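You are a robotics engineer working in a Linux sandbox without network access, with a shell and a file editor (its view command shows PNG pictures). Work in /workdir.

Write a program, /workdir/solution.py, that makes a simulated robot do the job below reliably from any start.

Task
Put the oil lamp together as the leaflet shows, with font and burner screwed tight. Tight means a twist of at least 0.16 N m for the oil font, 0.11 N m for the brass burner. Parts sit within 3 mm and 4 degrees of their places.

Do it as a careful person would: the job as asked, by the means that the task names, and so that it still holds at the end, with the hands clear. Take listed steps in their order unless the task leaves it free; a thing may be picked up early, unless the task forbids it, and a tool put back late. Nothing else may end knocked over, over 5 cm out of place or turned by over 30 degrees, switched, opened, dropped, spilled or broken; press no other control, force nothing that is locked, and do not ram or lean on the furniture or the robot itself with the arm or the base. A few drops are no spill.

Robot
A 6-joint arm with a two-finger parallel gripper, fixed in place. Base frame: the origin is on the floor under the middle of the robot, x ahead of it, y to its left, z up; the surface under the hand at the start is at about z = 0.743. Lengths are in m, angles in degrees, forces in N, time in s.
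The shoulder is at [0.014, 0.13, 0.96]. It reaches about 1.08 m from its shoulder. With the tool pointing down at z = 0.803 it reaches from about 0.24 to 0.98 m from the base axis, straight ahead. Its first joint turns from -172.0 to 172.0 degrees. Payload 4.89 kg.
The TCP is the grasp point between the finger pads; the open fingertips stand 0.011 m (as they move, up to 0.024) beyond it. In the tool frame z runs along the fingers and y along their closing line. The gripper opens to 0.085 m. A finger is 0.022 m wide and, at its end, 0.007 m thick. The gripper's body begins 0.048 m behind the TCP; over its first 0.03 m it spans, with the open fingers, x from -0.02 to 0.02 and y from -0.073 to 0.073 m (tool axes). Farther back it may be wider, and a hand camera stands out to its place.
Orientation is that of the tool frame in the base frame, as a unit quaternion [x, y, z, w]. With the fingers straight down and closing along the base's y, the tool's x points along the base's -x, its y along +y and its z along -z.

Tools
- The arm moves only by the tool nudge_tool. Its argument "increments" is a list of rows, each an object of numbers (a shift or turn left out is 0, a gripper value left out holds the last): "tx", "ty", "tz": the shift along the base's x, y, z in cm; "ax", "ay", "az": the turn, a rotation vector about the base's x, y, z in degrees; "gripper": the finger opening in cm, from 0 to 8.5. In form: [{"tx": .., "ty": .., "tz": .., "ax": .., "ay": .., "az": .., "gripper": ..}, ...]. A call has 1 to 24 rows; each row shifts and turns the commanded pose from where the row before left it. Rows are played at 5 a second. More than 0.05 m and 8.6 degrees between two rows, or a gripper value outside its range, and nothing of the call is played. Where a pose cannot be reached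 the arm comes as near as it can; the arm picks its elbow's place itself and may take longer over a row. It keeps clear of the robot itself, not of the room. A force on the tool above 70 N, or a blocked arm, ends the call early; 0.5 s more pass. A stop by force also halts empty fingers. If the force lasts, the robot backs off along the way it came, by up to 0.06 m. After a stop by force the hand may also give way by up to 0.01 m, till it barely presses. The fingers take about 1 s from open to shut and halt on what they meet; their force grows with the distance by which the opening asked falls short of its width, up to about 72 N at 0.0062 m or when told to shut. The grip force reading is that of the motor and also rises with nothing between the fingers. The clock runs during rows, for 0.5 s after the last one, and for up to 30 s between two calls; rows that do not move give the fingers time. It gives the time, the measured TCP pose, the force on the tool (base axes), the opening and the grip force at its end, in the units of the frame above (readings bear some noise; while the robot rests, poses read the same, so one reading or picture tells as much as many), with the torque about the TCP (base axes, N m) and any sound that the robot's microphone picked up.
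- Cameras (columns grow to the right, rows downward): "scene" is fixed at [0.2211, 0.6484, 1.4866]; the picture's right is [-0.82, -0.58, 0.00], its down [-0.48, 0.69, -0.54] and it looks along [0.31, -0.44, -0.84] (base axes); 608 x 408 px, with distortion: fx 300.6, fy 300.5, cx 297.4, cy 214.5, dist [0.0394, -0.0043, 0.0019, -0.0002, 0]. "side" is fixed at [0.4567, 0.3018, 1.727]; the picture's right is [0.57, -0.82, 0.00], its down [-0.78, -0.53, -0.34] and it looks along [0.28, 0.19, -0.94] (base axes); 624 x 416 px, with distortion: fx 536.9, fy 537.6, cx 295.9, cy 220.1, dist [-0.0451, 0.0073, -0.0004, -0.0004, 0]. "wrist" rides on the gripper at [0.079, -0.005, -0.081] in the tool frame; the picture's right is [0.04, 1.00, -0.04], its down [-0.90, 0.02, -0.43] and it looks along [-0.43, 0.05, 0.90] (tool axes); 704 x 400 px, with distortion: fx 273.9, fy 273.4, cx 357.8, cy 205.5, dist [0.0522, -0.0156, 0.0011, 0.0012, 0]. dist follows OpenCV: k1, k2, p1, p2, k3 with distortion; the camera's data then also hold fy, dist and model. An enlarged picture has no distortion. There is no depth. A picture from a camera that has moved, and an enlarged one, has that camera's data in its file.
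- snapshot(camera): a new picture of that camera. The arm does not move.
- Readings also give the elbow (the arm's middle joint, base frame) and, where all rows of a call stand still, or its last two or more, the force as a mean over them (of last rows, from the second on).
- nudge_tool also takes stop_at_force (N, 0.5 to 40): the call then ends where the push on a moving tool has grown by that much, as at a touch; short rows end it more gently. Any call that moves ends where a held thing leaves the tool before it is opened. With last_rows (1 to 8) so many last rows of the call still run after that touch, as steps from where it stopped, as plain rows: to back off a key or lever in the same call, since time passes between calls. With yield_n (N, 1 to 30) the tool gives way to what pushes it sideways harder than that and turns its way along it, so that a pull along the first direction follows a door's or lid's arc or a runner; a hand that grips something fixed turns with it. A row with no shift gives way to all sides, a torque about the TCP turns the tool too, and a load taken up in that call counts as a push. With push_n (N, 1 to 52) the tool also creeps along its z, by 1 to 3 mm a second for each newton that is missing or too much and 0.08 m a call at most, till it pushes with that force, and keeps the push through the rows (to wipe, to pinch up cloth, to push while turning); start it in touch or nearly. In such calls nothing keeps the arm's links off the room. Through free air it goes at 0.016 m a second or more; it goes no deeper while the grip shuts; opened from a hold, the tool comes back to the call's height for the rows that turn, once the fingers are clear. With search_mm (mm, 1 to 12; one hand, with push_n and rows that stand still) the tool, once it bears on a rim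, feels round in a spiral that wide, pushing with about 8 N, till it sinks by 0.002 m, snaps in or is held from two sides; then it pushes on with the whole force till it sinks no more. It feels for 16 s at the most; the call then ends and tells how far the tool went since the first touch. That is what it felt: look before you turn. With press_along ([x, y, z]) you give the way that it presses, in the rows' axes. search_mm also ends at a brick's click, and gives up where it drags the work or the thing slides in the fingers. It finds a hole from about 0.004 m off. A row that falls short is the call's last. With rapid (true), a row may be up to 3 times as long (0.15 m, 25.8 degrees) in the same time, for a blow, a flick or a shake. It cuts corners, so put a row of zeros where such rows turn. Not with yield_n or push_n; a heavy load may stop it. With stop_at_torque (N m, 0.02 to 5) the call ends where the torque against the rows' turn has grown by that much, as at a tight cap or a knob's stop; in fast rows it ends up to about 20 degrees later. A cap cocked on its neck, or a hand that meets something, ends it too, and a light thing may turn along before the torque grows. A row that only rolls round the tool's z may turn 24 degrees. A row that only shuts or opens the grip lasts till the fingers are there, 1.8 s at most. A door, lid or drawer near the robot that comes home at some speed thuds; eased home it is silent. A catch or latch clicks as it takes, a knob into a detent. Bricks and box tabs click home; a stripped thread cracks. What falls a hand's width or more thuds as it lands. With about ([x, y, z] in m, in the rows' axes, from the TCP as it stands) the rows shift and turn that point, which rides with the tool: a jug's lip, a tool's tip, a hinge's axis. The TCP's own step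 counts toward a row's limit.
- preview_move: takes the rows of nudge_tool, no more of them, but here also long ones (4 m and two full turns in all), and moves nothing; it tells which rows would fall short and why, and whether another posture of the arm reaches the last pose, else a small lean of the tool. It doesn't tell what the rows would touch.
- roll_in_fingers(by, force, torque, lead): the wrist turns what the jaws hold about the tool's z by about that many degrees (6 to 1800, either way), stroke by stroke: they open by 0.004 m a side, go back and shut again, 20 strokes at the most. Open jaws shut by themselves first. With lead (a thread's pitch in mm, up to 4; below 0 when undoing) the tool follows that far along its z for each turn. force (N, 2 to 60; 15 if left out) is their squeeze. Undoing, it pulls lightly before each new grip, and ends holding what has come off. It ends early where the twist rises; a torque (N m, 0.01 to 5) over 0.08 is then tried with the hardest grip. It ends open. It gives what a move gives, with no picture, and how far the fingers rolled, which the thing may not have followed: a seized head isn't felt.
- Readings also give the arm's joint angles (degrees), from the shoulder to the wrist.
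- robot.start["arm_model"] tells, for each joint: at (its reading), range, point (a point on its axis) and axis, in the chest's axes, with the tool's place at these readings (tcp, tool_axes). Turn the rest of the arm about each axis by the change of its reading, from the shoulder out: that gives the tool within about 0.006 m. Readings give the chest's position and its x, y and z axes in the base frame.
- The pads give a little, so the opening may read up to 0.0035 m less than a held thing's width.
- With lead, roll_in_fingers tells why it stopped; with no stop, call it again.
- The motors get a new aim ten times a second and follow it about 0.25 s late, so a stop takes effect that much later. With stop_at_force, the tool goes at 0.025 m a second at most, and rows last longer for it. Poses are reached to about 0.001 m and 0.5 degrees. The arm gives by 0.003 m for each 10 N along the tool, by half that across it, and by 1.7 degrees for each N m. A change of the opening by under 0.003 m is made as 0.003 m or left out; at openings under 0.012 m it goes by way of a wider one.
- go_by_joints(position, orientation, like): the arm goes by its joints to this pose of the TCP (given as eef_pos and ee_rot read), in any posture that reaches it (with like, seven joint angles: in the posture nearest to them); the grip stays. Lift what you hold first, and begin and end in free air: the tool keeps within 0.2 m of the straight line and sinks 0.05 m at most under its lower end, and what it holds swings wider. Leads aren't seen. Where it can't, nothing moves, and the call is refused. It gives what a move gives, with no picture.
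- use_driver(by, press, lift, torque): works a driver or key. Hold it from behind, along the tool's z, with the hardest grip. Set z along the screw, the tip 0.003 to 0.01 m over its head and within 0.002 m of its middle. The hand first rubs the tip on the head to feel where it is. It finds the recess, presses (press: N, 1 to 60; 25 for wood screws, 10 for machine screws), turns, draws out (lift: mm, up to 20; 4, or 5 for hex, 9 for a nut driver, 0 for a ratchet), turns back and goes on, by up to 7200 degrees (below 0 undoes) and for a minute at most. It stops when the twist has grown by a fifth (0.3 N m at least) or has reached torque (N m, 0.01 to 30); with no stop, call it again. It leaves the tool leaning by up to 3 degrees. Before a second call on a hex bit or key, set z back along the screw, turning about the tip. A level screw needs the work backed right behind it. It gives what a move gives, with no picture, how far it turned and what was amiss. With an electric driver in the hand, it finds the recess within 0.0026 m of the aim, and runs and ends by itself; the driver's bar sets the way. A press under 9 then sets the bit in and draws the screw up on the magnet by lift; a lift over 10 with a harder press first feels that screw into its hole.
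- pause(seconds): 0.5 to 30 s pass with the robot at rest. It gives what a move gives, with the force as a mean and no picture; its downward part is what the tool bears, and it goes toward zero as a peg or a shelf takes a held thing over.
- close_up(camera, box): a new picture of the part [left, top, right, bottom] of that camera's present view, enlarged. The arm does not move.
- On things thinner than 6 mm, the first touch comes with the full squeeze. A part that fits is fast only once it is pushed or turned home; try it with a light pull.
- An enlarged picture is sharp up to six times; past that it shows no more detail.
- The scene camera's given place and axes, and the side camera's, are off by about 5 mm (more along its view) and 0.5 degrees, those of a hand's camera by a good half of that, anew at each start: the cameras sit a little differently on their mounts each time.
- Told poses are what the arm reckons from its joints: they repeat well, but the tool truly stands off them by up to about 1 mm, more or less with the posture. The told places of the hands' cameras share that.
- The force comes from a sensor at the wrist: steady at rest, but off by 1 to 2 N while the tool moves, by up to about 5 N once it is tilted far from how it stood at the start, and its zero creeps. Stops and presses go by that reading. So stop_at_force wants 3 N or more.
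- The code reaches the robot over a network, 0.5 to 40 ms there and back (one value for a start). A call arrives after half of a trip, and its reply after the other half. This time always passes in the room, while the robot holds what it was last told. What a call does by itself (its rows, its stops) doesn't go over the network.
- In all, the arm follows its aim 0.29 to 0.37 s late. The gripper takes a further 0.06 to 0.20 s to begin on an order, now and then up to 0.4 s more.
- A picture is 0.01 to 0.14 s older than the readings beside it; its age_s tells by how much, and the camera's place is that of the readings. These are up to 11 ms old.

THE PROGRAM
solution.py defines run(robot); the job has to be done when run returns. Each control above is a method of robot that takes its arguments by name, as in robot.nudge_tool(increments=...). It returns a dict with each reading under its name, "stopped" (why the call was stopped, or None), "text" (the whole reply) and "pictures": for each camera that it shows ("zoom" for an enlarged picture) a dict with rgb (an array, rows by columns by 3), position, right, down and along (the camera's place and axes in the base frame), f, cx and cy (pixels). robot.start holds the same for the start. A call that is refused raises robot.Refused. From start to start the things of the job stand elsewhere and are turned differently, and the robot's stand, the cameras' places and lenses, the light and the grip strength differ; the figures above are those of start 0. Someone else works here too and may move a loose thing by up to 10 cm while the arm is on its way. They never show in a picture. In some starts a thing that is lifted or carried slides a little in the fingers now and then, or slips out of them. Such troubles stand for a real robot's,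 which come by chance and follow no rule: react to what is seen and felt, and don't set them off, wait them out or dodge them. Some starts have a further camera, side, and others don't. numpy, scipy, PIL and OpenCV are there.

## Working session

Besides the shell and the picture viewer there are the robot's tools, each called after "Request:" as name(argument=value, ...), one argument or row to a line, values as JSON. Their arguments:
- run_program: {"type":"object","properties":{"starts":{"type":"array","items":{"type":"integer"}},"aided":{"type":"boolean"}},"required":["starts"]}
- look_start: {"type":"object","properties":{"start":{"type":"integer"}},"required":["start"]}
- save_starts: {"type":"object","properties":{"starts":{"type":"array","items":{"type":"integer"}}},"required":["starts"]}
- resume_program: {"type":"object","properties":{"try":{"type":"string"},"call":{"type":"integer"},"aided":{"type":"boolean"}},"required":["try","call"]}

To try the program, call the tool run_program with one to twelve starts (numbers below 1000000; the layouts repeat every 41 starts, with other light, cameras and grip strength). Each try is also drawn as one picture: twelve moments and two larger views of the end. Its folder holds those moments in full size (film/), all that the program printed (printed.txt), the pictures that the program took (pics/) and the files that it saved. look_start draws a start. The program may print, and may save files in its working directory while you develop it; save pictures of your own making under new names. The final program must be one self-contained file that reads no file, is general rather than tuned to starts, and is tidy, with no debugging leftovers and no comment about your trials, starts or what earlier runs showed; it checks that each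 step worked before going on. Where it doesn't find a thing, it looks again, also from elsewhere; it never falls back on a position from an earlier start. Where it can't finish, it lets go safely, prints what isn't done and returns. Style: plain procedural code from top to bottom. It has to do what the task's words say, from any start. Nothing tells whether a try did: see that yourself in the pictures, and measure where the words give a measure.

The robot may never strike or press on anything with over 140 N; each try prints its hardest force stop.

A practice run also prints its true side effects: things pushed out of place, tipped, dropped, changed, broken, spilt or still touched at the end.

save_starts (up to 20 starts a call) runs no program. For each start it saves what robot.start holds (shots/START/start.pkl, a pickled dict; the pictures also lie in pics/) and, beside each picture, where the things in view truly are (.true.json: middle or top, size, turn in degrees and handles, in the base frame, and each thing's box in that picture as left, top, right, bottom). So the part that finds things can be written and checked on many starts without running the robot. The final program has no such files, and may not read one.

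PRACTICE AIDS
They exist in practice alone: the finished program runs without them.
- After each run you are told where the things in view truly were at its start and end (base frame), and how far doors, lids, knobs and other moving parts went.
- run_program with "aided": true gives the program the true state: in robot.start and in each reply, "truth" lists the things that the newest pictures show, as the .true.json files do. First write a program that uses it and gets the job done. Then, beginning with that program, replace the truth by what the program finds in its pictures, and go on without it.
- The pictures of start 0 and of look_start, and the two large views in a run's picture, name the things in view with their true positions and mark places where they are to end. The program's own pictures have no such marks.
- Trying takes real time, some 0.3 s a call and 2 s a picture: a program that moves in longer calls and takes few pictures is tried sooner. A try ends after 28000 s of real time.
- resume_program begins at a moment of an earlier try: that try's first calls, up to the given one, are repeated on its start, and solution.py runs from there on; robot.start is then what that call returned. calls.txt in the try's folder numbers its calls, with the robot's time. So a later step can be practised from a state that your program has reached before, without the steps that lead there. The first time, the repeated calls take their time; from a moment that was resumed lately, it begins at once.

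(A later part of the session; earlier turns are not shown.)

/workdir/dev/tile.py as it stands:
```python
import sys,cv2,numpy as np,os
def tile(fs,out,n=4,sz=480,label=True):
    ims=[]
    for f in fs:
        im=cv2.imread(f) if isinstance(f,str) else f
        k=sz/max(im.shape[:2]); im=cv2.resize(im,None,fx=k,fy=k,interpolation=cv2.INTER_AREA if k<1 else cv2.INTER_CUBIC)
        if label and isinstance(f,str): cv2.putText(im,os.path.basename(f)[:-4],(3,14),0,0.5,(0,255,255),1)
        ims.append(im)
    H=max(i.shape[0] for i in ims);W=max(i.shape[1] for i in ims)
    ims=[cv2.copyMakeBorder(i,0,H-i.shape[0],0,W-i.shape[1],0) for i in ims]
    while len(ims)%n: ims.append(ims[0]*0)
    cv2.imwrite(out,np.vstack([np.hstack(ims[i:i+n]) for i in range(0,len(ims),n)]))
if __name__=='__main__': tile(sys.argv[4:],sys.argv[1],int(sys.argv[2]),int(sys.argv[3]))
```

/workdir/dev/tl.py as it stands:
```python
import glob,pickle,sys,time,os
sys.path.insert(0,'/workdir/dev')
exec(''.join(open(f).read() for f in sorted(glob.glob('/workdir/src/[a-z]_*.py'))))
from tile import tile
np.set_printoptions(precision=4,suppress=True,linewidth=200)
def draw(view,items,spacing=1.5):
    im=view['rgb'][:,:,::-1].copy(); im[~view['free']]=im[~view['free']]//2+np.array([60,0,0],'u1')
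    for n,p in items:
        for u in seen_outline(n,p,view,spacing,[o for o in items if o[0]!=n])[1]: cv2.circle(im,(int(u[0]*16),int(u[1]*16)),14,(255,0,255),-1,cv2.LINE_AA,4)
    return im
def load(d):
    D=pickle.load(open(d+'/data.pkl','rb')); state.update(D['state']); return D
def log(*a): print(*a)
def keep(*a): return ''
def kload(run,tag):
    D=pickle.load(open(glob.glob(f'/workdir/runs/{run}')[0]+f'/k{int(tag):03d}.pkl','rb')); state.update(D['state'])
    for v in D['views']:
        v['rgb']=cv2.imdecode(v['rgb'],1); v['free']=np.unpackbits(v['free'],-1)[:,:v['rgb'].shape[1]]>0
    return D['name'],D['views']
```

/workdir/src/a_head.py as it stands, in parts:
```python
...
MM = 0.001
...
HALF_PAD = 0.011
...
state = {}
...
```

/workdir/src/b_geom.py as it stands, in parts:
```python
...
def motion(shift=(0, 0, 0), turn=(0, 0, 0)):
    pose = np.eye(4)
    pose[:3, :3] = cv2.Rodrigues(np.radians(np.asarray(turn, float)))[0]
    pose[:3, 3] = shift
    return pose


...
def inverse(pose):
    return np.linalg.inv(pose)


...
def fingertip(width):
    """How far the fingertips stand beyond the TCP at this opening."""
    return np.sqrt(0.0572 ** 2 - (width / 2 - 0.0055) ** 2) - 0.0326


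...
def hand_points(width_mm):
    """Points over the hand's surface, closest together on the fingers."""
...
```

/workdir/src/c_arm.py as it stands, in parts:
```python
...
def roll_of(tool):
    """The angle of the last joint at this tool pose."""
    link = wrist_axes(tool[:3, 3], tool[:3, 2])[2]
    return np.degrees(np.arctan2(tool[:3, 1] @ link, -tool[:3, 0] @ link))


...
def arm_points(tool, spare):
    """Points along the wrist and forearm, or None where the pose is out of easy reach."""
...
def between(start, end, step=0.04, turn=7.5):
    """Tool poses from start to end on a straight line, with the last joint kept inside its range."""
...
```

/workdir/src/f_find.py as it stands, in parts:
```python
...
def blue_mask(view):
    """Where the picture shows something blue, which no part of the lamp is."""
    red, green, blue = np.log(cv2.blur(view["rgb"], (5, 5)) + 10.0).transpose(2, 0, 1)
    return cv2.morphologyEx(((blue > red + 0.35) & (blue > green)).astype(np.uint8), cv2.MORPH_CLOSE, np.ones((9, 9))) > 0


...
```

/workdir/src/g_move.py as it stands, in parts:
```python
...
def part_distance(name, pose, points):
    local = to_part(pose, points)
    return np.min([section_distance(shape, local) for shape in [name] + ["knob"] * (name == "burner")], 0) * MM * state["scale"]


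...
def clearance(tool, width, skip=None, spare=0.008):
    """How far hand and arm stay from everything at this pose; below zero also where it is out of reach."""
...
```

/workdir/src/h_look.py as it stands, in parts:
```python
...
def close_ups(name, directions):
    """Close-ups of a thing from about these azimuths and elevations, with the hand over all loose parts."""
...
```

Request:
run_program(
  starts=[0,1,2,3,4,5,9,11,21,26],
)

```text
start 0: the program ran to its end; ended at 624 s after 281 calls; force stops 0; side effects: none; picture: runs/015_start0/film.png
truly, at the start (base frame, m): lamp foot middle [0.717, 0.425, 0.774], turned -126.0 degrees; copper flame dome middle [0.787, 0.248, 0.762], turned -112.0 degrees; glass chimney middle [0.882, 0.415, 0.813], turned -163.0 degrees; tulip shade middle [0.656, 0.66, 0.789], turned -119.0 degrees; oil font middle [0.563, 0.425, 0.784], turned 38.0 degrees; brass burner middle [0.651, 0.267, 0.766], turned -29.0 degrees; lamp parts board middle [0.726, 0.428, 0.763], turned -49.0 degrees
truly, at the end (base frame, m): lamp foot middle [0.717, 0.426, 0.774], turned -129.0 degrees; copper flame dome middle [0.718, 0.426, 0.879], turned -35.0 degrees; glass chimney middle [0.716, 0.425, 0.93], turned -153.0 degrees; tulip shade middle [0.717, 0.425, 0.906], turned -139.0 degrees; oil font middle [0.717, 0.426, 0.82], turned 133.0 degrees; brass burner middle [0.72, 0.426, 0.854], turned 91.0 degrees; lamp parts board middle [0.726, 0.428, 0.763], turned -49.0 degrees
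The lamp is put together.

start 1: the program ran to its end; ended at 777 s after 380 calls; force stops 0; side effects: none; picture: runs/015_start1/film.png
truly, at the start (base frame, m): lamp foot middle [0.506, 0.551, 0.777], turned 156.0 degrees; copper flame dome middle [0.65, 0.536, 0.765], turned 13.0 degrees; glass chimney middle [0.744, 0.557, 0.816], turned -51.0 degrees; tulip shade middle [0.481, 0.727, 0.792], turned 50.0 degrees; oil font middle [0.357, 0.698, 0.787], turned -120.0 degrees; brass burner middle [0.646, 0.407, 0.785], turned -73.0 degrees
truly, at the end (base frame, m): lamp foot middle [0.507, 0.551, 0.777], turned 138.0 degrees; copper flame dome middle [0.507, 0.551, 0.883], turned 10.0 degrees; glass chimney middle [0.507, 0.551, 0.933], turned -41.0 degrees; tulip shade middle [0.507, 0.55, 0.909], turned 41.0 degrees; oil font middle [0.507, 0.551, 0.823], turned 7.0 degrees; brass burner middle [0.51, 0.551, 0.857], turned 92.0 degrees; lamp parts board middle [0.564, 0.599, 0.766], turned -40.0 degrees
Looking again, since the hand touched something on its way to the font
Looking again, since stopped in row 6: the held thing left the tool; the commanded pose is now the measured one
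The lamp is put together.

start 2: the program ran to its end; ended at 606 s after 272 calls; force stops 0; side effects: none; picture: runs/015_start2/film.png
truly, at the start (base frame, m): lamp foot middle [0.573, 0.39, 0.764], turned 171.0 degrees; copper flame dome middle [0.808, 0.285, 0.752], turned -82.0 degrees; glass chimney middle [0.868, 0.411, 0.803], turned 148.0 degrees; tulip shade middle [0.706, 0.514, 0.779], turned 140.0 degrees; oil font middle [0.511, 0.487, 0.774], turned 117.0 degrees; brass burner middle [0.72, 0.23, 0.772], turned 174.0 degrees; lamp parts board middle [0.695, 0.426, 0.753], turned -50.0 degrees
truly, at the end (base frame, m): lamp foot middle [0.573, 0.39, 0.764], turned 163.0 degrees; copper flame dome middle [0.572, 0.39, 0.869], turned -64.0 degrees; glass chimney middle [0.572, 0.39, 0.92], turned 158.0 degrees; tulip shade middle [0.572, 0.39, 0.895], turned 130.0 degrees; oil font middle [0.573, 0.39, 0.81], turned 157.0 degrees; brass burner middle [0.57, 0.391, 0.844], turned -111.0 degrees; lamp parts board middle [0.695, 0.426, 0.753], turned -50.0 degrees
The lamp is put together.

start 3: the program ran to its end; ended at 844 s after 410 calls; force stops 0; side effects: none; picture: runs/015_start3/film.png
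truly, at the start (base frame, m): lamp foot middle [0.829, 0.388, 0.772], turned 5.0 degrees; copper flame dome middle [0.715, 0.277, 0.761], turned 65.0 degrees; glass chimney middle [0.522, 0.474, 0.81], turned -130.0 degrees; tulip shade middle [0.603, 0.709, 0.786], turned -35.0 degrees; oil font middle [0.49, 0.633, 0.781], turned 81.0 degrees; brass burner middle [0.652, 0.28, 0.78], turned -164.0 degrees; lamp parts board middle [0.643, 0.499, 0.762], turned -61.0 degrees
truly, at the end (base frame, m): lamp foot middle [0.83, 0.388, 0.772], turned -9.0 degrees; copper flame dome middle [0.829, 0.388, 0.873], turned 77.0 degrees; glass chimney middle [0.523, 0.474, 0.81], turned -130.0 degrees; tulip shade middle [0.603, 0.709, 0.786], turned -35.0 degrees; oil font middle [0.83, 0.388, 0.816], turned 116.0 degrees; brass burner middle [0.827, 0.389, 0.849], turned -98.0 degrees; small blue t-shirt middle [1.075, 0.214, 0.774], its own corners (two of the hem, then the upper outer ends) [[1.123, 0.151, 0.744], [1.076, 0.206, 0.744], [1.129, 0.31, 0.743], [1.042, 0.126, 0.743]], the middle of its top edge [1.047, 0.296, 0.747], 21% lying open
Looking again, since the chimney is nowhere to be seen
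Looking again, since the chimney is nowhere to be seen
Looking again, since the chimney is nowhere to be seen
Looking again, since the chimney is nowhere to be seen
Not done: chimney, shade

start 4: the program ran to its end; ended at 945 s after 435 calls; force stops 0; side effects: none; picture: runs/015_start4/film.png
truly, at the start (base frame, m): lamp foot middle [0.452, 0.524, 0.78], turned 72.0 degrees; copper flame dome middle [0.576, 0.431, 0.765], turned -138.0 degrees; glass chimney middle [0.632, 0.564, 0.818], turned 107.0 degrees; tulip shade middle [0.361, 0.74, 0.794], turned -154.0 degrees; oil font middle [0.303, 0.62, 0.789], turned 25.0 degrees; brass burner middle [0.681, 0.399, 0.787], turned -102.0 degrees
truly, at the end (base frame, m): lamp foot middle [0.453, 0.525, 0.78], turned 69.0 degrees; copper flame dome middle [0.453, 0.525, 0.885], turned -145.0 degrees; glass chimney middle [0.452, 0.524, 0.935], turned 111.0 degrees; tulip shade middle [0.361, 0.74, 0.794], turned -154.0 degrees; oil font middle [0.453, 0.525, 0.825], turned 136.0 degrees; brass burner middle [0.455, 0.523, 0.859], turned 41.0 degrees; lamp parts board middle [0.53, 0.619, 0.769], turned -30.0 degrees
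Looking again, since stopped in row 7: the held thing left the tool; the commanded pose is now the measured one
Looking again, since the dome is not where it was
Looking again, since the chimney does not go down to its place
Looking again, since the chimney did not stay on the burner
Not done: chimney, shade

start 5: the program ran to its end; ended at 593 s after 276 calls; force stops 0; side effects: none; picture: runs/015_start5/film.png
truly, at the start (base frame, m): lamp foot middle [0.581, 0.442, 0.769], turned -51.0 degrees; copper flame dome middle [0.587, 0.316, 0.757], turned -37.0 degrees; glass chimney middle [0.785, 0.43, 0.805], turned 113.0 degrees; tulip shade middle [0.674, 0.549, 0.782], turned 49.0 degrees; oil font middle [0.453, 0.52, 0.778], turned 171.0 degrees; brass burner middle [0.683, 0.218, 0.776], turned 121.0 degrees
truly, at the end (base frame, m): lamp foot middle [0.581, 0.442, 0.769], turned -55.0 degrees; copper flame dome middle [0.581, 0.441, 0.868], turned -26.0 degrees; glass chimney middle [0.58, 0.442, 0.916], turned 123.0 degrees; tulip shade middle [0.674, 0.549, 0.782], turned 49.0 degrees; oil font middle [0.581, 0.442, 0.812], turned -127.0 degrees; brass burner middle [0.58, 0.444, 0.844], turned -147.0 degrees; lamp parts board middle [0.605, 0.448, 0.758], turned -43.0 degrees; oil lamp leaflet middle [0.678, 0.791, 0.872], turned -40.0 degrees; small blue t-shirt middle [1.034, 0.34, 0.771], its own corners (two of the hem, then the upper outer ends) [[1.098, 0.293, 0.74], [1.037, 0.333, 0.74], [1.059, 0.447, 0.74], [1.028, 0.246, 0.74]], the middle of its top edge [0.984, 0.41, 0.744], 21% lying open
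Looking again, since the hand cannot get at the shade
Looking again, since the hand cannot get at the shade
Looking again, since the hand cannot get at the shade
Looking again, since the hand cannot get at the shade
Not done: shade

start 9: the program ran to its end; ended at 620 s after 292 calls; force stops 0; side effects: none; picture: runs/015_start9/film.png
truly, at the start (base frame, m): lamp foot middle [0.54, 0.49, 0.772], turned 48.0 degrees; copper flame dome middle [0.8, 0.437, 0.761], turned 136.0 degrees; glass chimney middle [0.6, 0.388, 0.809], turned -140.0 degrees; tulip shade middle [0.671, 0.634, 0.786], turned -143.0 degrees; oil font middle [0.369, 0.587, 0.775], turned 130.0 degrees; brass burner middle [0.647, 0.297, 0.779], turned -130.0 degrees
truly, at the end (base frame, m): lamp foot middle [0.541, 0.49, 0.772], turned 47.0 degrees; copper flame dome middle [0.541, 0.49, 0.871], turned 148.0 degrees; glass chimney middle [0.54, 0.49, 0.919], turned -130.0 degrees; tulip shade middle [0.671, 0.634, 0.786], turned -143.0 degrees; oil font middle [0.541, 0.49, 0.815], turned -71.0 degrees; brass burner middle [0.543, 0.489, 0.847], turned 70.0 degrees; lamp parts board middle [0.615, 0.545, 0.762], turned -55.0 degrees; oil lamp leaflet middle [0.873, 0.734, 0.875], turned -55.0 degrees
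truly, parts that move: brown gift box left front ear turns from 90 (shut) to 0 (open) degrees: -0 at the start, -0 to -0 on the way, -0 at the end; brown gift box front wall turns from 90 (shut) to 0 (open) degrees: -0 at the start, -0 to -0 on the way, -0 at the end; brown gift box right front ear turns from 90 (shut) to 0 (open) degrees: -0 at the start, -0 to -0 on the way, -0 at the end
Looking again, since the hand cannot get at the shade
Looking again, since the hand cannot get at the shade
Looking again, since the hand cannot get at the shade
Looking again, since the hand cannot get at the shade
Not done: shade

start 11: the program ran to its end; ended at 646 s after 322 calls; force stops 0; side effects: none; picture: runs/015_start11/film.png
truly, at the start (base frame, m): lamp foot middle [0.431, 0.437, 0.763], turned -117.0 degrees; copper flame dome middle [0.641, 0.346, 0.752], turned 179.0 degrees; glass chimney middle [0.719, 0.581, 0.793], turned -156.0 degrees; tulip shade middle [0.367, 0.689, 0.777], turned -71.0 degrees; oil font middle [0.278, 0.564, 0.773], turned 117.0 degrees; brass burner middle [0.578, 0.367, 0.771], turned -76.0 degrees; lamp parts board middle [0.513, 0.54, 0.753], turned -34.0 degrees
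truly, at the end (base frame, m): lamp foot middle [0.294, 0.587, 0.764], turned -89.0 degrees; copper flame dome middle [0.641, 0.346, 0.752], turned 179.0 degrees; glass chimney middle [0.719, 0.581, 0.793], turned -156.0 degrees; tulip shade middle [0.367, 0.689, 0.777], turned -71.0 degrees; oil font middle [0.294, 0.587, 0.811], turned 123.0 degrees; brass burner middle [0.578, 0.367, 0.771], turned -76.0 degrees; lamp parts board middle [0.513, 0.54, 0.753], turned -34.0 degrees; oil lamp leaflet middle [0.559, 0.897, 0.867], turned -31.0 degrees
Looking again, since the font does not go down to its place
Looking again, since stopped in row 5: it sank and bears again, or is held from two sides; the commanded pose is now the measured one
Looking again, since stopped in row 5: it sank and bears again, or is held from two sides; the commanded pose is now the measured one
Looking again, since the hand cannot get at the foot
Not done: foot, font, burner, dome, chimney, shade

start 21: the program ran to its end; ended at 659 s after 295 calls; force stops 0; side effects: none; picture: runs/015_start21/film.png
truly, at the start (base frame, m): lamp foot middle [0.515, 0.497, 0.778], turned -42.0 degrees; copper flame dome middle [0.654, 0.391, 0.767], turned -97.0 degrees; glass chimney middle [0.347, 0.31, 0.77], turned -44.0 degrees; tulip shade middle [0.444, 0.612, 0.793], turned 76.0 degrees; oil font middle [0.37, 0.502, 0.788], turned 172.0 degrees; brass burner middle [0.569, 0.314, 0.786], turned 83.0 degrees
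truly, at the end (base frame, m): lamp foot middle [0.518, 0.498, 0.778], turned -57.0 degrees; copper flame dome middle [0.518, 0.497, 0.882], turned -81.0 degrees; glass chimney middle [0.517, 0.498, 0.933], turned -154.0 degrees; tulip shade middle [0.517, 0.498, 0.908], turned 117.0 degrees; oil font middle [0.518, 0.498, 0.824], turned -126.0 degrees; brass burner middle [0.518, 0.501, 0.857], turned 180.0 degrees; lamp parts board middle [0.532, 0.499, 0.768], turned -42.0 degrees
The lamp is put together.

start 26: the program ran to its end; ended at 294 s after 137 calls; force stops 0; side effects: none; picture: runs/015_start26/film.png
truly, at the start (base frame, m): lamp foot middle [0.452, 0.457, 0.762], turned -157.0 degrees; copper flame dome middle [0.586, 0.432, 0.751], turned 28.0 degrees; glass chimney middle [0.817, 0.528, 0.754], turned 125.0 degrees; tulip shade middle [0.505, 0.709, 0.775], turned 156.0 degrees; oil font middle [0.39, 0.656, 0.771], turned -26.0 degrees; brass burner middle [0.515, 0.351, 0.769], turned 114.0 degrees; lamp parts board middle [0.544, 0.503, 0.752], turned -57.0 degrees
truly, at the end (base frame, m): lamp foot middle [0.452, 0.457, 0.762], turned -157.0 degrees; copper flame dome middle [0.586, 0.432, 0.751], turned 28.0 degrees; glass chimney middle [0.817, 0.528, 0.754], turned 125.0 degrees; tulip shade middle [0.505, 0.709, 0.775], turned 156.0 degrees; oil font middle [0.39, 0.656, 0.771], turned -26.0 degrees; brass burner middle [0.515, 0.351, 0.769], turned 114.0 degrees; small blue t-shirt middle [0.998, 0.223, 0.764], its own corners (two of the hem, then the upper outer ends) [[1.048, 0.162, 0.734], [0.999, 0.215, 0.734], [1.048, 0.321, 0.734], [0.968, 0.134, 0.734]], the middle of its top edge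 [0.967, 0.304, 0.737], 21% lying open
Looking again, since there is no clear way for the arm
Looking again, since there is no clear way for the arm
Looking again, since there is no clear way for the arm
Looking again, since there is no clear way for the arm
Not done: foot, font, burner, dome, chimney, shade
```

```bash
cd /workdir; grep -v '^    ' runs/015_start3/log.txt | cut -c1-130 | head -64; echo; grep -v '^    ' runs/015_start26/log.txt | cut -c1-130 | sed -n 14,26p
```

```text
board 0.019001052731373202 [0.6423 0.4984 0.751 ] [0.6431 0.4969 0.751 ]
survey k001
  candidate foot 0.41 [0.8299 0.3876 0.7725] 1 0.27
calibrate 0.59 0.9552848163588714 [-0.0005 -0.0005  0.0003 -0.1278 -0.1045  0.1572] [0.83   0.3876 0.7489] 6
room [0.6444 0.4965 0.75  ] (np.float64(0.19600000000000029), np.float64(-0.0319999999999995), np.float64(0.44000000000000095))
  candidate shade 0.41 [0.604  0.7084 0.7872] 1 0.27
locate shade 0.72 [0.6036 0.7085 0.7859] tilt 0.2 moved 0.0017 3 k002
  candidate font 0.43 [0.4918 0.6323 0.7812] 2 0.27
locate font 0.71 [0.491  0.6332 0.7814] tilt 0.3 moved 0.0025 3 k003
  candidate cup 0.41 [0.6556 0.3573 0.7658] 1 0.27
  candidate burner 0.29 [0.6535 0.2769 0.7778] 1 0.27
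locate burner 0.68 [0.6528 0.2773 0.7789] tilt 0.5 moved 0.0016 3 k004
  candidate dome 0.31 [0.7144 0.276  0.7591] 16 0.27
locate dome 0.86 [0.7154 0.2767 0.7612] tilt 0.1 moved 0.0046 3 k005
  candidate post 0.38 [0.7627 0.4206 0.7581] 2 0.27
  candidate chimney 0.22 [1.0282 0.233  0.7619] 92 0.27
locate chimney 0.1 [1.0301 0.2335 0.7589] tilt 92.8 moved 0.0040 3 k006
  candidate chimney 0.2 [1.0147 0.2401 0.7706] 83 0.27
locate chimney 0.1 [1.0188 0.2387 0.7671] tilt 101.0 moved 0.0254 3 k007
  candidate chimney 0.19 [1.0197 0.2375 0.7678] 91 0.27
locate chimney 0.1 [1.0244 0.2355 0.7728] tilt 85.5 moved 0.0107 3 k008
  candidate chimney 0.19 [1.0197 0.2375 0.7678] 91 0.23
locate chimney 0.11 [1.0245 0.2356 0.7727] tilt 85.1 moved 0.0110 3 k009
  candidate chimney 0.18 [1.0167 0.2425 0.7678] 93 0.23
locate chimney 0.1 [1.0173 0.2421 0.767 ] tilt 93.6 moved 0.0023 3 k010
fixtures [ -58. -134.    0.] [  72. -129.    0.] [-59. 151.   0.]
over seat font [-129.6  418.7] -36.3 0.3
plan font 32 ('pitch 0 lean 0 roll -1', (np.float64(0.03610976605836534), np.float64(0.05210976605836534))) k011
glance font 0.79 moved 0.0005 [-0.0013  0.004  -1.      0.0002 -0.0014  0.1226] k012
glance font 0.74 moved 0.0008 [ 0.0075  0.0068 -0.9999 -0.0008 -0.0003  0.0766] k013
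glance font 0.73 moved 0.0005 [ 0.0031  0.0083 -1.     -0.0007 -0.      0.0769] k014
down font 0 0.0004 [ 0.0002 -0.0003]
locate font 0.67 [0.8298 0.3873 0.8197] tilt 0.2 moved 0.0007 3 k015
over seat font [-0.4 -0. ] 3.7 0.2
locate font 0.71 [0.8302 0.3877 0.8157] tilt 0.2 moved 0.0040 3 k016
over seat font [-0.4 -0. ] -0.4 0.2
over seat burner [-218.1   18.6] -72.1 0.5
plan burner 32 ('pitch 0 lean 0 roll -3', (np.float64(0.05024798134047664), np.float64(0.06624798134047663))) k017
glance burner 0.72 moved 0.0006 [-0.0026 -0.0135 -0.9999  0.0003  0.0005  0.1147] k018
glance burner 0.66 moved 0.0006 [ 0.0017 -0.0121 -0.9999  0.0001  0.0007  0.0701] k019
glance burner 0.62 moved 0.0005 [-0.0035 -0.0096 -0.9999 -0.0001  0.0006  0.0703] k020
down burner 0 0.0005 [0.0001 0.    ]
locate burner 0.67 [0.83   0.3878 0.8521] tilt 0.2 moved 0.0003 3 k021
over seat burner [-0.2  0. ] 4.4 0.2
locate burner 0.67 [0.8301 0.3879 0.8479] tilt 0.2 moved 0.0041 3 k022
over seat burner [-0.2  0. ] 0.1 0.2
over seat dome [-165.8  -21.2] -117.1 0.1
plan dome 30 ('pitch 0 lean 0 roll 5', (np.float64(0.03152439893984276), np.float64(0.04752439893984276))) k023
glance dome 0.94 moved 0.0005 [ 0.0016 -0.0016 -1.      0.0001 -0.0001  0.0745] k024
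glance dome 0.94 moved 0.0007 [ 0.0058  0.005  -1.     -0.0003  0.0001  0.0304] k025
glance dome 0.91 moved 0.0002 [ 0.0082  0.0049 -1.     -0.0005  0.      0.0306] k026
down dome 0 -0.0058 [ 0.0011 -0.0004]
locate dome 0.85 [0.8299 0.3872 0.8733] tilt 0.4 moved 0.0007 3 k027
over seat dome [-0.4 -0.5] 0.2 0.4
over seat dome [-0.4 -0.5] 0.2 0.4
MISHAP the chimney is nowhere to be seen k028
locate dome 0.91 [0.8297 0.3872 0.8733] tilt 0.3 moved 0.0002 3 k029
over seat dome [-0.6 -0.4] 0.2 0.3
locate shade 0.68 [0.6035 0.7086 0.786 ] tilt 0.1 moved 0.0002 3 k030
survey k031
  candidate chimney 0.26 [1.031  0.2355 0.7611] 95 0.27
locate chimney 0.08 [1.0311 0.2347 0.762 ] tilt 95.5 moved 0.0027 3 k032
  candidate chimney 0.23 [1.0239 0.2501 0.7676] 99 0.27
locate chimney 0.1 [1.0285 0.2494 0.7616] tilt 95.9 moved 0.0100 3 k033

locate dome 0.7 [0.5863 0.4326 0.7511] tilt 0.1 moved 0.0024 3 k005
  candidate post 0.4 [0.6656 0.436  0.7473] 1 0.27
  candidate chimney 0.22 [0.9501 0.2464 0.754 ] 95 0.27
  TIGHT ROUTE -1.0 0.03
MISHAP there is no clear way for the arm k006
locate foot 0.53 [0.4523 0.4571 0.7622] tilt 0.3 moved 0.0003 3 k007
locate font 0.66 [0.3901 0.6556 0.7708] tilt 0.2 moved 0.0006 3 k008
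locate burner 0.61 [0.5122 0.3496 0.7688] tilt 0.2 moved 0.0007 3 k009
locate dome 0.78 [0.5863 0.4324 0.7509] tilt 0.0 moved 0.0003 3 k010
  TIGHT ROUTE -1.0 0.03
MISHAP there is no clear way for the arm k011
locate foot 0.54 [0.4522 0.4571 0.7623] tilt 0.2 moved 0.0002 3 k012
locate font 0.68 [0.3899 0.6555 0.771 ] tilt 0.1 moved 0.0003 3 k013
```

```bash
cd /workdir && cat > /tmp/r.py <<'EOF'
exec(open('/workdir/dev/tl.py').read())
ims=[]
for run in ('015_start3','015_start26'):
    n,V=kload(run,1)
    for v in V[3:6]:
        im=v['rgb'][:,:,::-1].copy(); m=blue_mask(v); c,_=cv2.findContours(m.astype('u1'),cv2.RETR_LIST,cv2.CHAIN_APPROX_NONE); cv2.drawContours(im,c,-1,(0,0,255),1); ims.append(im)
tile(ims,'/tmp/a.png',3,640)
EOF
python3 /tmp/r.py
```

```text
(no output)
```

View /tmp/a.png

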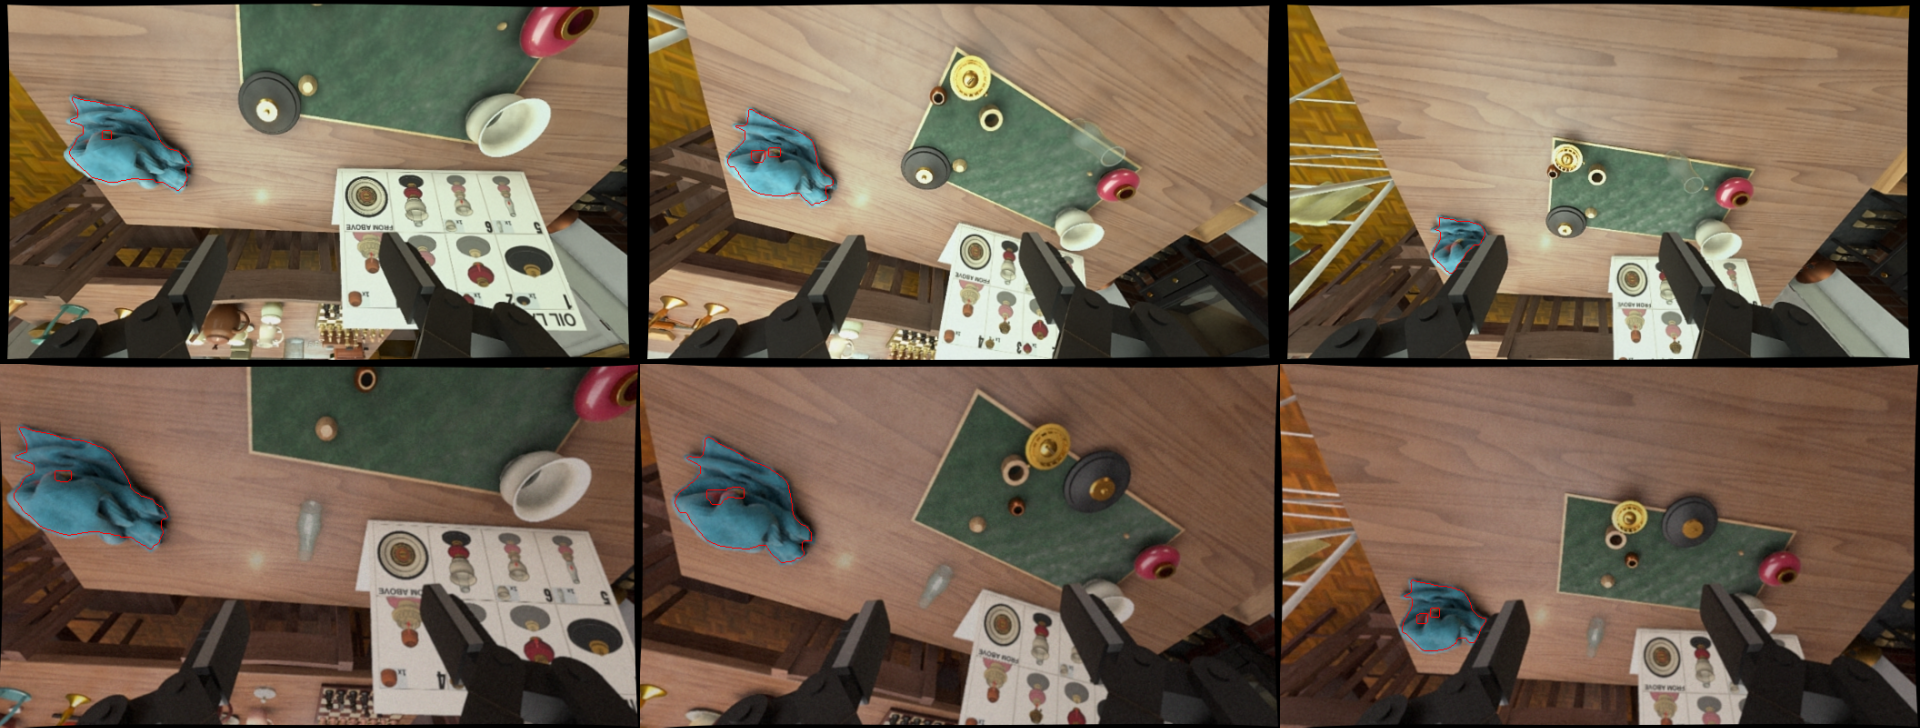

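```bash
cd /workdir && cat > /tmp/r.py <<'EOF'
exec(open('/workdir/dev/tl.py').read())
kload('015_start26',6)
def travel(t):
    print('target',t[:3,3],t[:3,2],roll_of(t),'from',state['tool'][:3,3],state['tool'][:3,2],roll_of(state['tool']))
    print([ (round(clearance(q,.085,spare=0),2),arm_points(q,0) is None,arm_points(q,-0.1) is None) for q in between(state['tool'],t,.04,20)]); state['tool']=t
def close_up(*a): pass
close_ups('chimney',[(-45, 60), (0, 78), (45, 48)])
EOF
python3 /tmp/r.py 2>&1 | cut -c1-700; grep -B12 -A3 -m1 MISHAP runs/015_start1/log.txt | cut -c1-200; echo ....;  grep -B6 -A14 'MISHAP stopped' runs/015_start1/log.txt | cut -c1-170
```

```text
target [0.9171 0.2663 0.9194] [ 0.1522 -0.1325 -0.9794] 36.58908228093786 from [0.9162 0.2668 0.9191] [ 0.154  -0.1293 -0.9796] 36.4767728359719
[(np.float64(0.14), False, False)]
target [0.92   0.2866 0.9163] [ 0.2062 -0.2677 -0.9412] -74.21579813670915 from [0.9171 0.2663 0.9194] [ 0.1522 -0.1325 -0.9794] 36.58908228093786
[(np.float64(0.14), False, False), (np.float64(0.14), False, False), (np.float64(0.14), False, False), (np.float64(0.14), False, False), (-1.0, True, True), (np.float64(0.14), False, False)]
target [0.9136 0.1842 0.9078] [ 0.2307  0.3257 -0.9169] -63.48366767991428 from [0.92   0.2866 0.9163] [ 0.2062 -0.2677 -0.9412] -74.21579813670915
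[(np.float64(0.13), False, False), (np.float64(0.12), False, False), (np.float64(0.12), False, False)]
  candidate chimney 0.2 [0.7437 0.557  0.8153] 0 0.27
    16 {} t131 c49 p[0.729  0.5552 0.9266] F[-0.1  1.2 -0.6] T[-0.15 -0.04 -0.05] w0.0850 g0.1 j6 39.5 
    10 {} t134 c49 p[0.7501 0.5568 0.9265] F[ 0.1  0.7 -0.6] T[-0.1   0.01  0.  ] w0.0850 g0.0 j6 -7.5 
    10 {} t137 c49 p[0.7434 0.5201 0.9212] F[-0.5  0.   1.1] T[-0.03 -0.03 -0.03] w0.0850 g0.0 j6 -57.7 
locate chimney 0.41 [0.7438 0.5567 0.8159] tilt 0.1 moved 0.0008 3 k006
fixtures [ -62. -136.   -0.] [  69. -132.   -0.] [-60. 151.   0.]
over seat font [-31.2 208.1] -36.6 0.2
plan font 30 ('pitch 0 lean 0 roll -0', (np.float64(0.037502548231071894), np.float64(0.053502548231071895))) k007
    2 {} t141 c52 p[0.7434 0.5201 0.9212] F[-0.5  0.4  1.4] T[-0.09 -0.03 -0.03] w0.0530 g0.0 j6 -57.7 
    15 {} t145 c52 p[0.3574 0.697  0.8775] F[-0.1  0.4 -0.2] T[-0.06 -0.01  0.01] w0.0530 g0.0 j6 -0.2 
glance font 0.72 moved 0.0005 [-0.0035  0.0011 -1.      0.0004  0.0001  0.1244] k008
    11 {'stop_at_force': 8} t148 c53 p[0.3574 0.6973 0.8402] F[-1.2  0.8  1.6] T[-0.13 -0.08 -0.01] w0.0530 g0.0 j6 -0.3 stopped in row 10: the force on the tool changed by as much as was asked; the c
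MISHAP the hand touched something on its way to the font k009
    5 {} t150 c53 p[0.3577 0.6973 0.8402] F[-0.8  0.6  0.8] T[-0.13 -0.07 -0.01] w0.0530 g0.0 j6 -0.3 
    2 {} t151 c53 p[0.3576 0.6973 0.8402] F[-0.4  0.8  0. ] T[-0.11 -0.07  0.01] w0.0624 g0.0 j6 -0.3 
    8 {} t153 c53 p[0.3577 0.6975 0.8847] F[-0.5  0.4 -1.1] T[-0.07 -0.08  0.  ] w0.0624 g0.2 j6 -0.3 
....
    11 {'stop_at_force': 8} t263 c75 p[0.3801 0.6612 0.8332] F[-0.6  1.2 -0.2] T[-0.17 -0.08  0.  ] w0.0530 g0.1 j6 -3.4 
    3 {} t265 c75 p[0.3801 0.6612 0.832 ] F[-0.3  1.  -0.1] T[-0.13 -0.05  0.01] w0.0530 g0.1 j6 -3.5 
    3 {} t266 c75 p[0.3798 0.6611 0.8332] F[0.  1.6 0.5] T[-0.21 -0.01  0.  ] w0.0530 g0.0 j6 -3.2 
    3 {} t267 c75 p[0.3809 0.6613 0.8323] F[-0.3  1.4 -0.2] T[-0.2  -0.05  0.02] w0.0530 g0.1 j6 -3.4 
    2 {} t269 c75 p[0.3808 0.6614 0.8324] F[-0.4  1.6  0.1] T[-0.2  -0.03  0.02] w0.0378 g80.5 j6 -3.4 
    7 {} t271 c75 p[0.3805 0.6612 0.8665] F[-1.1  0.9 -0.4] T[-0.14 -0.15 -0.02] w0.0000 g11.2 j6 -3.4 stopped in row 6: the held thing left the tool; the commanded pose 
MISHAP stopped in row 6: the held thing left the tool; the commanded pose is now the measured one k020
    5 {} t272 c75 p[0.3806 0.6612 0.8667] F[-1.   1.  -0.5] T[-0.15 -0.14  0.  ] w0.0000 g60.4 j6 -3.4 
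    2 {} t274 c75 p[0.3806 0.6612 0.8667] F[-1.1  1.  -0.4] T[-0.15 -0.15 -0.01] w0.0101 g0.1 j6 -3.4 
    12 {} t277 c75 p[0.4621 0.5423 0.9399] F[-0.4  1.6  0. ] T[-0.22 -0.04 -0.05] w0.0101 g0.0 j6 39.7 
    10 {} t280 c75 p[0.514  0.5549 0.9458] F[-0.9  1.  -0.5] T[-0.16 -0.13  0.04] w0.0101 g0.0 j6 -9.0 
    11 {} t282 c75 p[0.5169 0.4744 0.9277] F[-0.8 -0.1  0.5] T[ 0.   -0.09 -0.03] w0.0101 g0.1 j6 -65.8 
locate foot 0.48 [0.5062 0.5507 0.7772] tilt 0.2 moved 0.0004 3 k021
    18 {} t290 c78 p[0.6192 0.4101 0.92  ] F[-0.2  1.4  0. ] T[-0.16 -0.03 -0.01] w0.0101 g0.0 j6 39.0 
    10 {} t293 c78 p[0.6614 0.4131 0.9234] F[-0.4  0.6 -0.8] T[-0.11 -0.05  0.03] w0.0101 g0.1 j6 -8.5 
    11 {} t296 c78 p[0.6377 0.332  0.9337] F[-1.   0.7  0.9] T[-0.12 -0.08 -0.07] w0.0101 g0.0 j6 -65.6 
locate burner 0.66 [0.6483 0.408  0.7841] tilt 0.1 moved 0.0004 3 k022
    15 {} t301 c80 p[0.6057 0.5344 0.9291] F[-0.5  0.7  0. ] T[-0.09 -0.07 -0.02] w0.0101 g0.1 j6 40.4 
    10 {} t304 c80 p[0.6583 0.5381 0.9338] F[-0.7  1.3 -1.2] T[-0.22 -0.09  0.04] w0.0101 g0.1 j6 -8.1 
    11 {} t307 c80 p[0.6485 0.4391 0.9376] F[-0.6  0.5  0.9] T[-0.09 -0.05 -0.03] w0.0101 g0.1 j6 -64.0 
locate dome 0.86 [0.65   0.5361 0.7653] tilt 0.1 moved 0.0003 3 k023
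```

```bash
cd /workdir && grep -v '^    ' runs/015_start4/log.txt | cut -c1-120 | sed -n '17,200p' | grep -v -E 'over seat|^locate (shade|foot)'; grep -B3 'MISHAP stopped' runs/015_start4/log.txt | cut -c1-170
```

```text
locate chimney 0.09 [0.9181 0.5969 0.7605] tilt 92.5 moved 0.0090 3 k006
  candidate chimney 0.21 [0.9158 0.5934 0.7706] 97 0.27
locate chimney 0.1 [0.9183 0.5945 0.7665] tilt 97.6 moved 0.0086 3 k007
  candidate chimney 0.16 [0.9062 0.6106 0.7697] 90 0.12
locate chimney 0.08 [0.9074 0.6112 0.7686] tilt 89.7 moved 0.0052 3 k008
  candidate chimney 0.16 [0.9075 0.575  0.7754] 88 0.12
locate chimney 0.07 [0.9097 0.5748 0.7757] tilt 90.2 moved 0.0043 3 k009
  candidate chimney 0.16 [0.6326 0.5646 0.8175] 0 0.12
locate chimney 0.39 [0.6325 0.5645 0.8185] tilt 0.1 moved 0.0011 3 k010
fixtures [ -61. -137.    0.] [  70. -132.    0.] [-59. 150.   0.]
plan font 30 ('pitch 0 lean 0 roll 0', (np.float64(0.03733174182481059), np.float64(0.05333174182481059))) k011
glance font 0.76 moved 0.0006 [ 0.0061 -0.     -1.     -0.      0.0002  0.1244] k012
MISHAP stopped in row 7: the held thing left the tool; the commanded pose is now the measured one k013
locate burner 0.68 [0.6834 0.3989 0.7867] tilt 0.5 moved 0.0004 3 k015
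locate dome 0.93 [0.5758 0.4311 0.7653] tilt 21.8 moved 0.0003 3 k016
locate chimney 0.4 [0.6322 0.5645 0.8185] tilt 0.1 moved 0.0003 3 k017
survey k019
  candidate font 0.44 [0.3036 0.6201 0.7877] 1 0.27
locate font 0.74 [0.303  0.6199 0.7891] tilt 0.2 moved 0.0020 3 k020
fixtures [ -61. -137.    0.] [  70. -132.    0.] [-59. 150.   0.]
plan font 30 ('pitch 0 lean 0 roll 0', (np.float64(0.03733174182481059), np.float64(0.05333174182481059))) k021
glance font 0.76 moved 0.0006 [-0.0005  0.0034 -1.      0.0002 -0.0001  0.1245] k022
glance font 0.72 moved 0.0008 [ 0.0088 -0.0001 -1.     -0.      0.0002  0.0796] k023
glance font 0.74 moved 0.0004 [ 0.0102  0.0021 -0.9999 -0.0003  0.0001  0.0793] k024
down font 0 -0.0004 [-0.0002 -0.0004]
locate font 0.67 [0.452  0.524  0.8293] tilt 0.1 moved 0.0005 3 k025
locate font 0.68 [0.4522 0.5239 0.8254] tilt 0.2 moved 0.0038 3 k026
plan burner 34 ('pitch 0 lean 0 roll -5', (np.float64(0.0519484026451068), np.float64(0.06794840264510679))) k027
glance burner 0.71 moved 0.0008 [ 0.0033 -0.0013 -1.     -0.0006  0.0002  0.117 ] k028
glance burner 0.6 moved 0.0012 [-0.0012 -0.0116 -0.9999 -0.0005  0.0004  0.0717] k029
glance burner 0.62 moved 0.0007 [ 0.0059 -0.0157 -0.9999 -0.0009  0.001   0.0717] k030
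down burner 0 0.0012 [0.0003 0.0003]
locate burner 0.65 [0.4522 0.5241 0.8626] tilt 0.5 moved 0.0011 3 k031
locate burner 0.65 [0.4523 0.524  0.8588] tilt 0.4 moved 0.0038 3 k032
plan dome 32 ('pitch 0 lean 22 roll -18', (np.float64(0.032591203180390195), np.float64(0.048591203180390195))) k033
glance dome 0.09 moved 0.0087 [ 0.007   0.0008 -1.      0.0018 -0.0084  0.0746] k034
MISHAP the dome is not where it was k035
locate burner 0.67 [0.4524 0.5239 0.8588] tilt 0.4 moved 0.0002 3 k036
locate dome 0.07 [0.5704 0.4293 0.7704] tilt 14.5 moved 0.0096 3 k037
locate chimney 0.41 [0.6325 0.5645 0.8187] tilt 0.1 moved 0.0003 3 k038
survey k040
  candidate dome 0.43 [0.5027 0.4104 0.7579] 2 0.27
locate dome 0.88 [0.5025 0.4102 0.7603] tilt 0.2 moved 0.0024 3 k041
fixtures [ -61. -137.    0.] [  70. -132.    0.] [-59. 150.   0.]
plan dome 28 ('pitch 0 lean 0 roll 2', (np.float64(0.032591203180390195), np.float64(0.048591203180390195))) k042
glance dome 0.95 moved 0.0007 [ 0.0003  0.0008 -1.     -0.0001  0.      0.075 ] k043
glance dome 0.92 moved 0.0011 [ 0.0005 -0.0006 -1.      0.      0.      0.0302] k044
glance dome 0.92 moved 0.0002 [ 0.0016  0.0008 -1.      0.     -0.0001  0.0303] k045
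down dome 0 -0.0056 [0.0007 0.0004]
locate dome 0.87 [0.4524 0.5244 0.885 ] tilt 0.3 moved 0.0008 3 k046
plan chimney 46 ('pitch 0 lean 0 roll -2', (np.float64(0.03614660716370549), np.float64(0.05214660716370549))) k047
glance chimney 0.49 moved 0.0005 [ 0.0017 -0.001  -1.      0.     -0.0005  0.1635] k048
glance chimney 0.56 moved 0.0009 [ 0.0005  0.005  -1.      0.     -0.0006  0.1183] k049
glance chimney 0.38 moved 0.0032 [-0.0176  0.0085 -0.9998  0.0031 -0.0007  0.1175] k050
glance chimney 0.39 moved 0.0037 [-0.0457  0.0148 -0.9988  0.0066 -0.0013  0.1166] k051
down chimney 0 0.0054 [-0.0027 -0.0024]
glance chimney 0.4 moved 0.0007 [-0.048   0.0165 -0.9987  0.007  -0.0019  0.1166] k052
glance chimney 0.4 moved 0.0042 [-0.0912  0.025  -0.9955  0.0111 -0.0027  0.1164] k053
down chimney 1 0.0017 [-0.0025 -0.0027]
glance chimney 0.37 moved 0.0026 [-0.1089  0.023  -0.9938  0.0136 -0.0027  0.1158] k054
glance chimney 0.42 moved 0.0010 [-0.1072  0.0108 -0.9942  0.0131 -0.0019  0.116 ] k055
down chimney 2 0.0016 [0.0009 0.0016]
MISHAP the chimney does not go down to its place k056
locate dome 0.84 [0.453  0.5253 0.885 ] tilt 0.3 moved 0.0011 3 k057
locate chimney 0.36 [0.5049 0.6811 0.8184] tilt 0.1 moved 0.0028 3 k058
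plan chimney 42 ('pitch 0 lean 0 roll 1', (np.float64(0.03614660716370549), np.float64(0.05214660716370549))) k060
glance chimney 0.51 moved 0.0001 [ 0.0004 -0.0019 -1.      0.0003 -0.0005  0.1625] k061
glance chimney 0.57 moved 0.0007 [ 0.0066  0.0054 -1.      0.     -0.0004  0.1181] k062
glance chimney 0.41 moved 0.0032 [-0.0116  0.0128 -0.9999  0.0029 -0.0016  0.1175] k063
glance chimney 0.42 moved 0.0023 [-0.0246  0.0095 -0.9997  0.005  -0.001   0.1168] k064
down chimney 0 0.0047 [-0.0029 -0.0017]
glance chimney 0.41 moved 0.0004 [-0.0229  0.0087 -0.9997  0.005  -0.0007  0.1167] k065
glance chimney 0.48 moved 0.0020 [-0.0423  0.0143 -0.999   0.0058 -0.0015  0.1177] k066
down chimney 1 0.0007 [-0.0001 -0.0015]
locate chimney 0.35 [0.4515 0.523  0.9356] tilt 1.7 moved 0.0018 3 k067
MISHAP the chimney did not stay on the burner k068
    11 {'stop_at_force': 8} t256 c101 p[0.3035 0.6198 0.8352] F[0.5 0.4 0.2] T[-0.05  0.08  0.03] w0.0532 g0.0 j6 -0.2 
    2 {} t258 c101 p[0.3035 0.6198 0.8353] F[-0.3  0.5  0.5] T[-0.07 -0.05  0.02] w0.0376 g59.4 j6 -0.2 
    7 {} t259 c101 p[0.3035 0.6198 0.87  ] F[0.2 0.5 0.2] T[-0.07  0.05 -0.01] w0.0248 g1.0 j6 -0.2 stopped in row 7: the held thing left the tool; the commanded pose is 
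MISHAP stopped in row 7: the held thing left the tool; the commanded pose is now the measured one k013
```

```bash
cd /workdir && grep -v '^    ' runs/015_start11/log.txt | cut -c1-120 | sed -n '3,60p' | grep -v -E 'candidate|^locate (shade|burner|dome|chimney)'; cat > /tmp/r.py <<'EOF'
exec(open('/workdir/dev/tl.py').read())
kload('015_start5',len(glob.glob('runs/015_start5/k*pkl')))
for sc in (0.92,0.96,1.0):
  state['scale']=sc
  for r,z,t in ((45.2,70,205),(45.6,70,205),(46,71,205),(46.5,72,208)):
    pad=motion(np.array([r,0,z])*MM*sc,(0,t,0))@motion(turn=(0,0,90)); ih=motion((0,0,fingertip(.004)-HALF_PAD))@inverse(pad)
    print(sc,r,z,t,[round(part_distance('shade',ih,hand_points(g)).min()*1e3,1) for g in (6,8,10,13,20)],[round(part_distance('chimney',ih,hand_points(g)).min()*1e3,1) for g in (4,13,20)])
EOF
python3 /tmp/r.py | sed 's/np.float64//g'
```

```text
calibrate 0.57 0.9522677946507437 [ 0.0014 -0.0009 -0.0016 -0.1313  0.2039 -0.0728] [0.4329 0.4397 0.7404] 6
room [0.5062 0.542  0.746 ] (np.float64(0.22800000000000042), np.float64(-0.05999999999999946), np.float64(0.40000000000
locate font 0.73 [0.2784 0.5637 0.773 ] tilt 0.1 moved 0.0043 3 k003
fixtures [ -58. -141.   -1.] [  70. -135.   -1.] [-59. 141.   0.]
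plan foot 26 ('pitch 0 lean 7 roll -2', (np.float64(0.03828116534495991), np.float64(0.05428116534495991))) k007
glance foot 0.65 moved 0.0017 [-0.0047  0.0048 -1.      0.0001 -0.0006  0.092 ] k008
glance foot 0.63 moved 0.0024 [-0.0011 -0.0037 -1.     -0.0011 -0.0005  0.0483] k009
glance foot 0.62 moved 0.0010 [-0.0022 -0.0019 -1.     -0.0002 -0.0006  0.0478] k010
down foot 0 -0.0023 [0.0005 0.0005]
locate foot 0.55 [0.4728 0.493  0.7644] tilt 0.2 moved 0.0026 3 k011
over seat font [-118.9  182. ] -36.8 0.1
plan font 30 ('pitch 0 lean 0 roll -1', (np.float64(0.035995722637798114), np.float64(0.051995722637798114))) k012
glance font 0.75 moved 0.0010 [ 0.0046 -0.006  -1.     -0.0007  0.0008  0.1206] k013
glance font 0.71 moved 0.0021 [ 0.0088  0.0028 -1.     -0.001  -0.0008  0.0755] k014
glance font 0.74 moved 0.0006 [ 0.0078  0.001  -1.     -0.0007 -0.0004  0.0755] k015
glance font 0.75 moved 0.0007 [ 0.0154 -0.0024 -0.9999 -0.0014 -0.0003  0.0756] k016
down font 0 0.0020 [0.0011 0.0003]
glance font 0.75 moved 0.0003 [ 0.0147 -0.0016 -0.9999 -0.0014 -0.0004  0.0753] k017
glance font 0.74 moved 0.0005 [ 0.0149  0.0035 -0.9999 -0.0013 -0.0008  0.0756] k018
down font 1 0.0021 [ 0.0001 -0.001 ]
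glance font 0.74 moved 0.0005 [ 0.023   0.0034 -0.9997 -0.0017 -0.0006  0.0757] k019
glance font 0.74 moved 0.0021 [ 0.0584  0.0094 -0.9983 -0.0037 -0.0012  0.0755] k020
down font 2 0.0028 [0.0009 0.0018]
MISHAP the font does not go down to its place k021
locate foot 0.56 [0.4744 0.4894 0.7647] tilt 0.2 moved 0.0040 3 k022
locate font 0.68 [0.2932 0.5867 0.7733] tilt 0.1 moved 0.0024 3 k023
over seat font [-91.1 196. ] -36.8 0.1
plan font 30 ('pitch 0 lean 0 roll -1', (np.float64(0.035995722637798114), np.float64(0.051995722637798114))) k028
glance font 0.74 moved 0.0009 [ 0.0058 -0.0031 -1.     -0.0006  0.0008  0.1218] k029
glance font 0.73 moved 0.0017 [ 0.0083 -0.0043 -1.     -0.001  -0.      0.0754] k030
glance font 0.74 moved 0.0007 [ 0.009  -0.0074 -0.9999 -0.0013  0.0004  0.0758] k031
glance font 0.75 moved 0.0010 [ 0.0203 -0.0065 -0.9998 -0.0021 -0.0002  0.0759] k032
down font 0 0.0018 [0.0006 0.0007]
glance font 0.75 moved 0.0001 [ 0.0171 -0.006  -0.9998 -0.002  -0.0001  0.0759] k033
glance font 0.75 moved 0.0004 [ 0.0225 -0.0051 -0.9997 -0.0021  0.      0.0758] k034
down font 1 0.0021 [-0.0006 -0.0005]
MISHAP stopped in row 5: it sank and bears again, or is held from two sides; the commanded pose is now the measured one 
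locate foot 0.54 [0.4729 0.4882 0.7644] tilt 0.2 moved 0.0020 3 k036
locate font 0.7 [0.2945 0.5864 0.7728] tilt 0.3 moved 0.0029 3 k037
0.92 45.2 70 205 [(-0.9), (0.2), (0.9), (2.2), (5.2)] [(8.2), (4.2), (1.5)]
0.92 45.6 70 205 [(-0.6), (0.4), (1.3), (2.6), (5.5)] [(8.6), (4.6), (1.8)]
0.92 46 71 205 [(-0.6), (0.6), (1.6), (3.0), (6.1)] [(9.0), (5.0), (2.2)]
0.92 46.5 72 208 [(-0.4), (0.6), (1.6), (2.9), (6.0)] [(9.8), (5.9), (3.1)]
0.96 45.2 70 205 [(-0.6), (0.2), (1.0), (2.3), (5.3)] [(9.2), (5.4), (2.4)]
0.96 45.6 70 205 [(-0.4), (0.6), (1.4), (2.6), (5.7)] [(9.6), (5.8), (2.7)]
0.96 46 71 205 [(-0.5), (0.4), (1.5), (3.0), (6.2)] [(10.0), (6.1), (3.1)]
0.96 46.5 72 208 [(-0.6), (0.6), (1.5), (3.0), (6.1)] [(10.8), (7.1), (4.2)]
1.0 45.2 70 205 [(-0.6), (0.4), (1.2), (2.4), (5.4)] [(9.9), (6.4), (3.3)]
1.0 45.6 70 205 [(-0.6), (0.6), (1.4), (2.8), (5.8)] [(10.2), (6.8), (3.7)]
1.0 46 71 205 [(-0.6), (0.6), (1.4), (2.9), (6.1)] [(11.0), (7.2), (4.2)]
1.0 46.5 72 208 [(-0.6), (0.4), (1.4), (2.9), (6.1)] [(11.8), (8.0), (5.2)]
```

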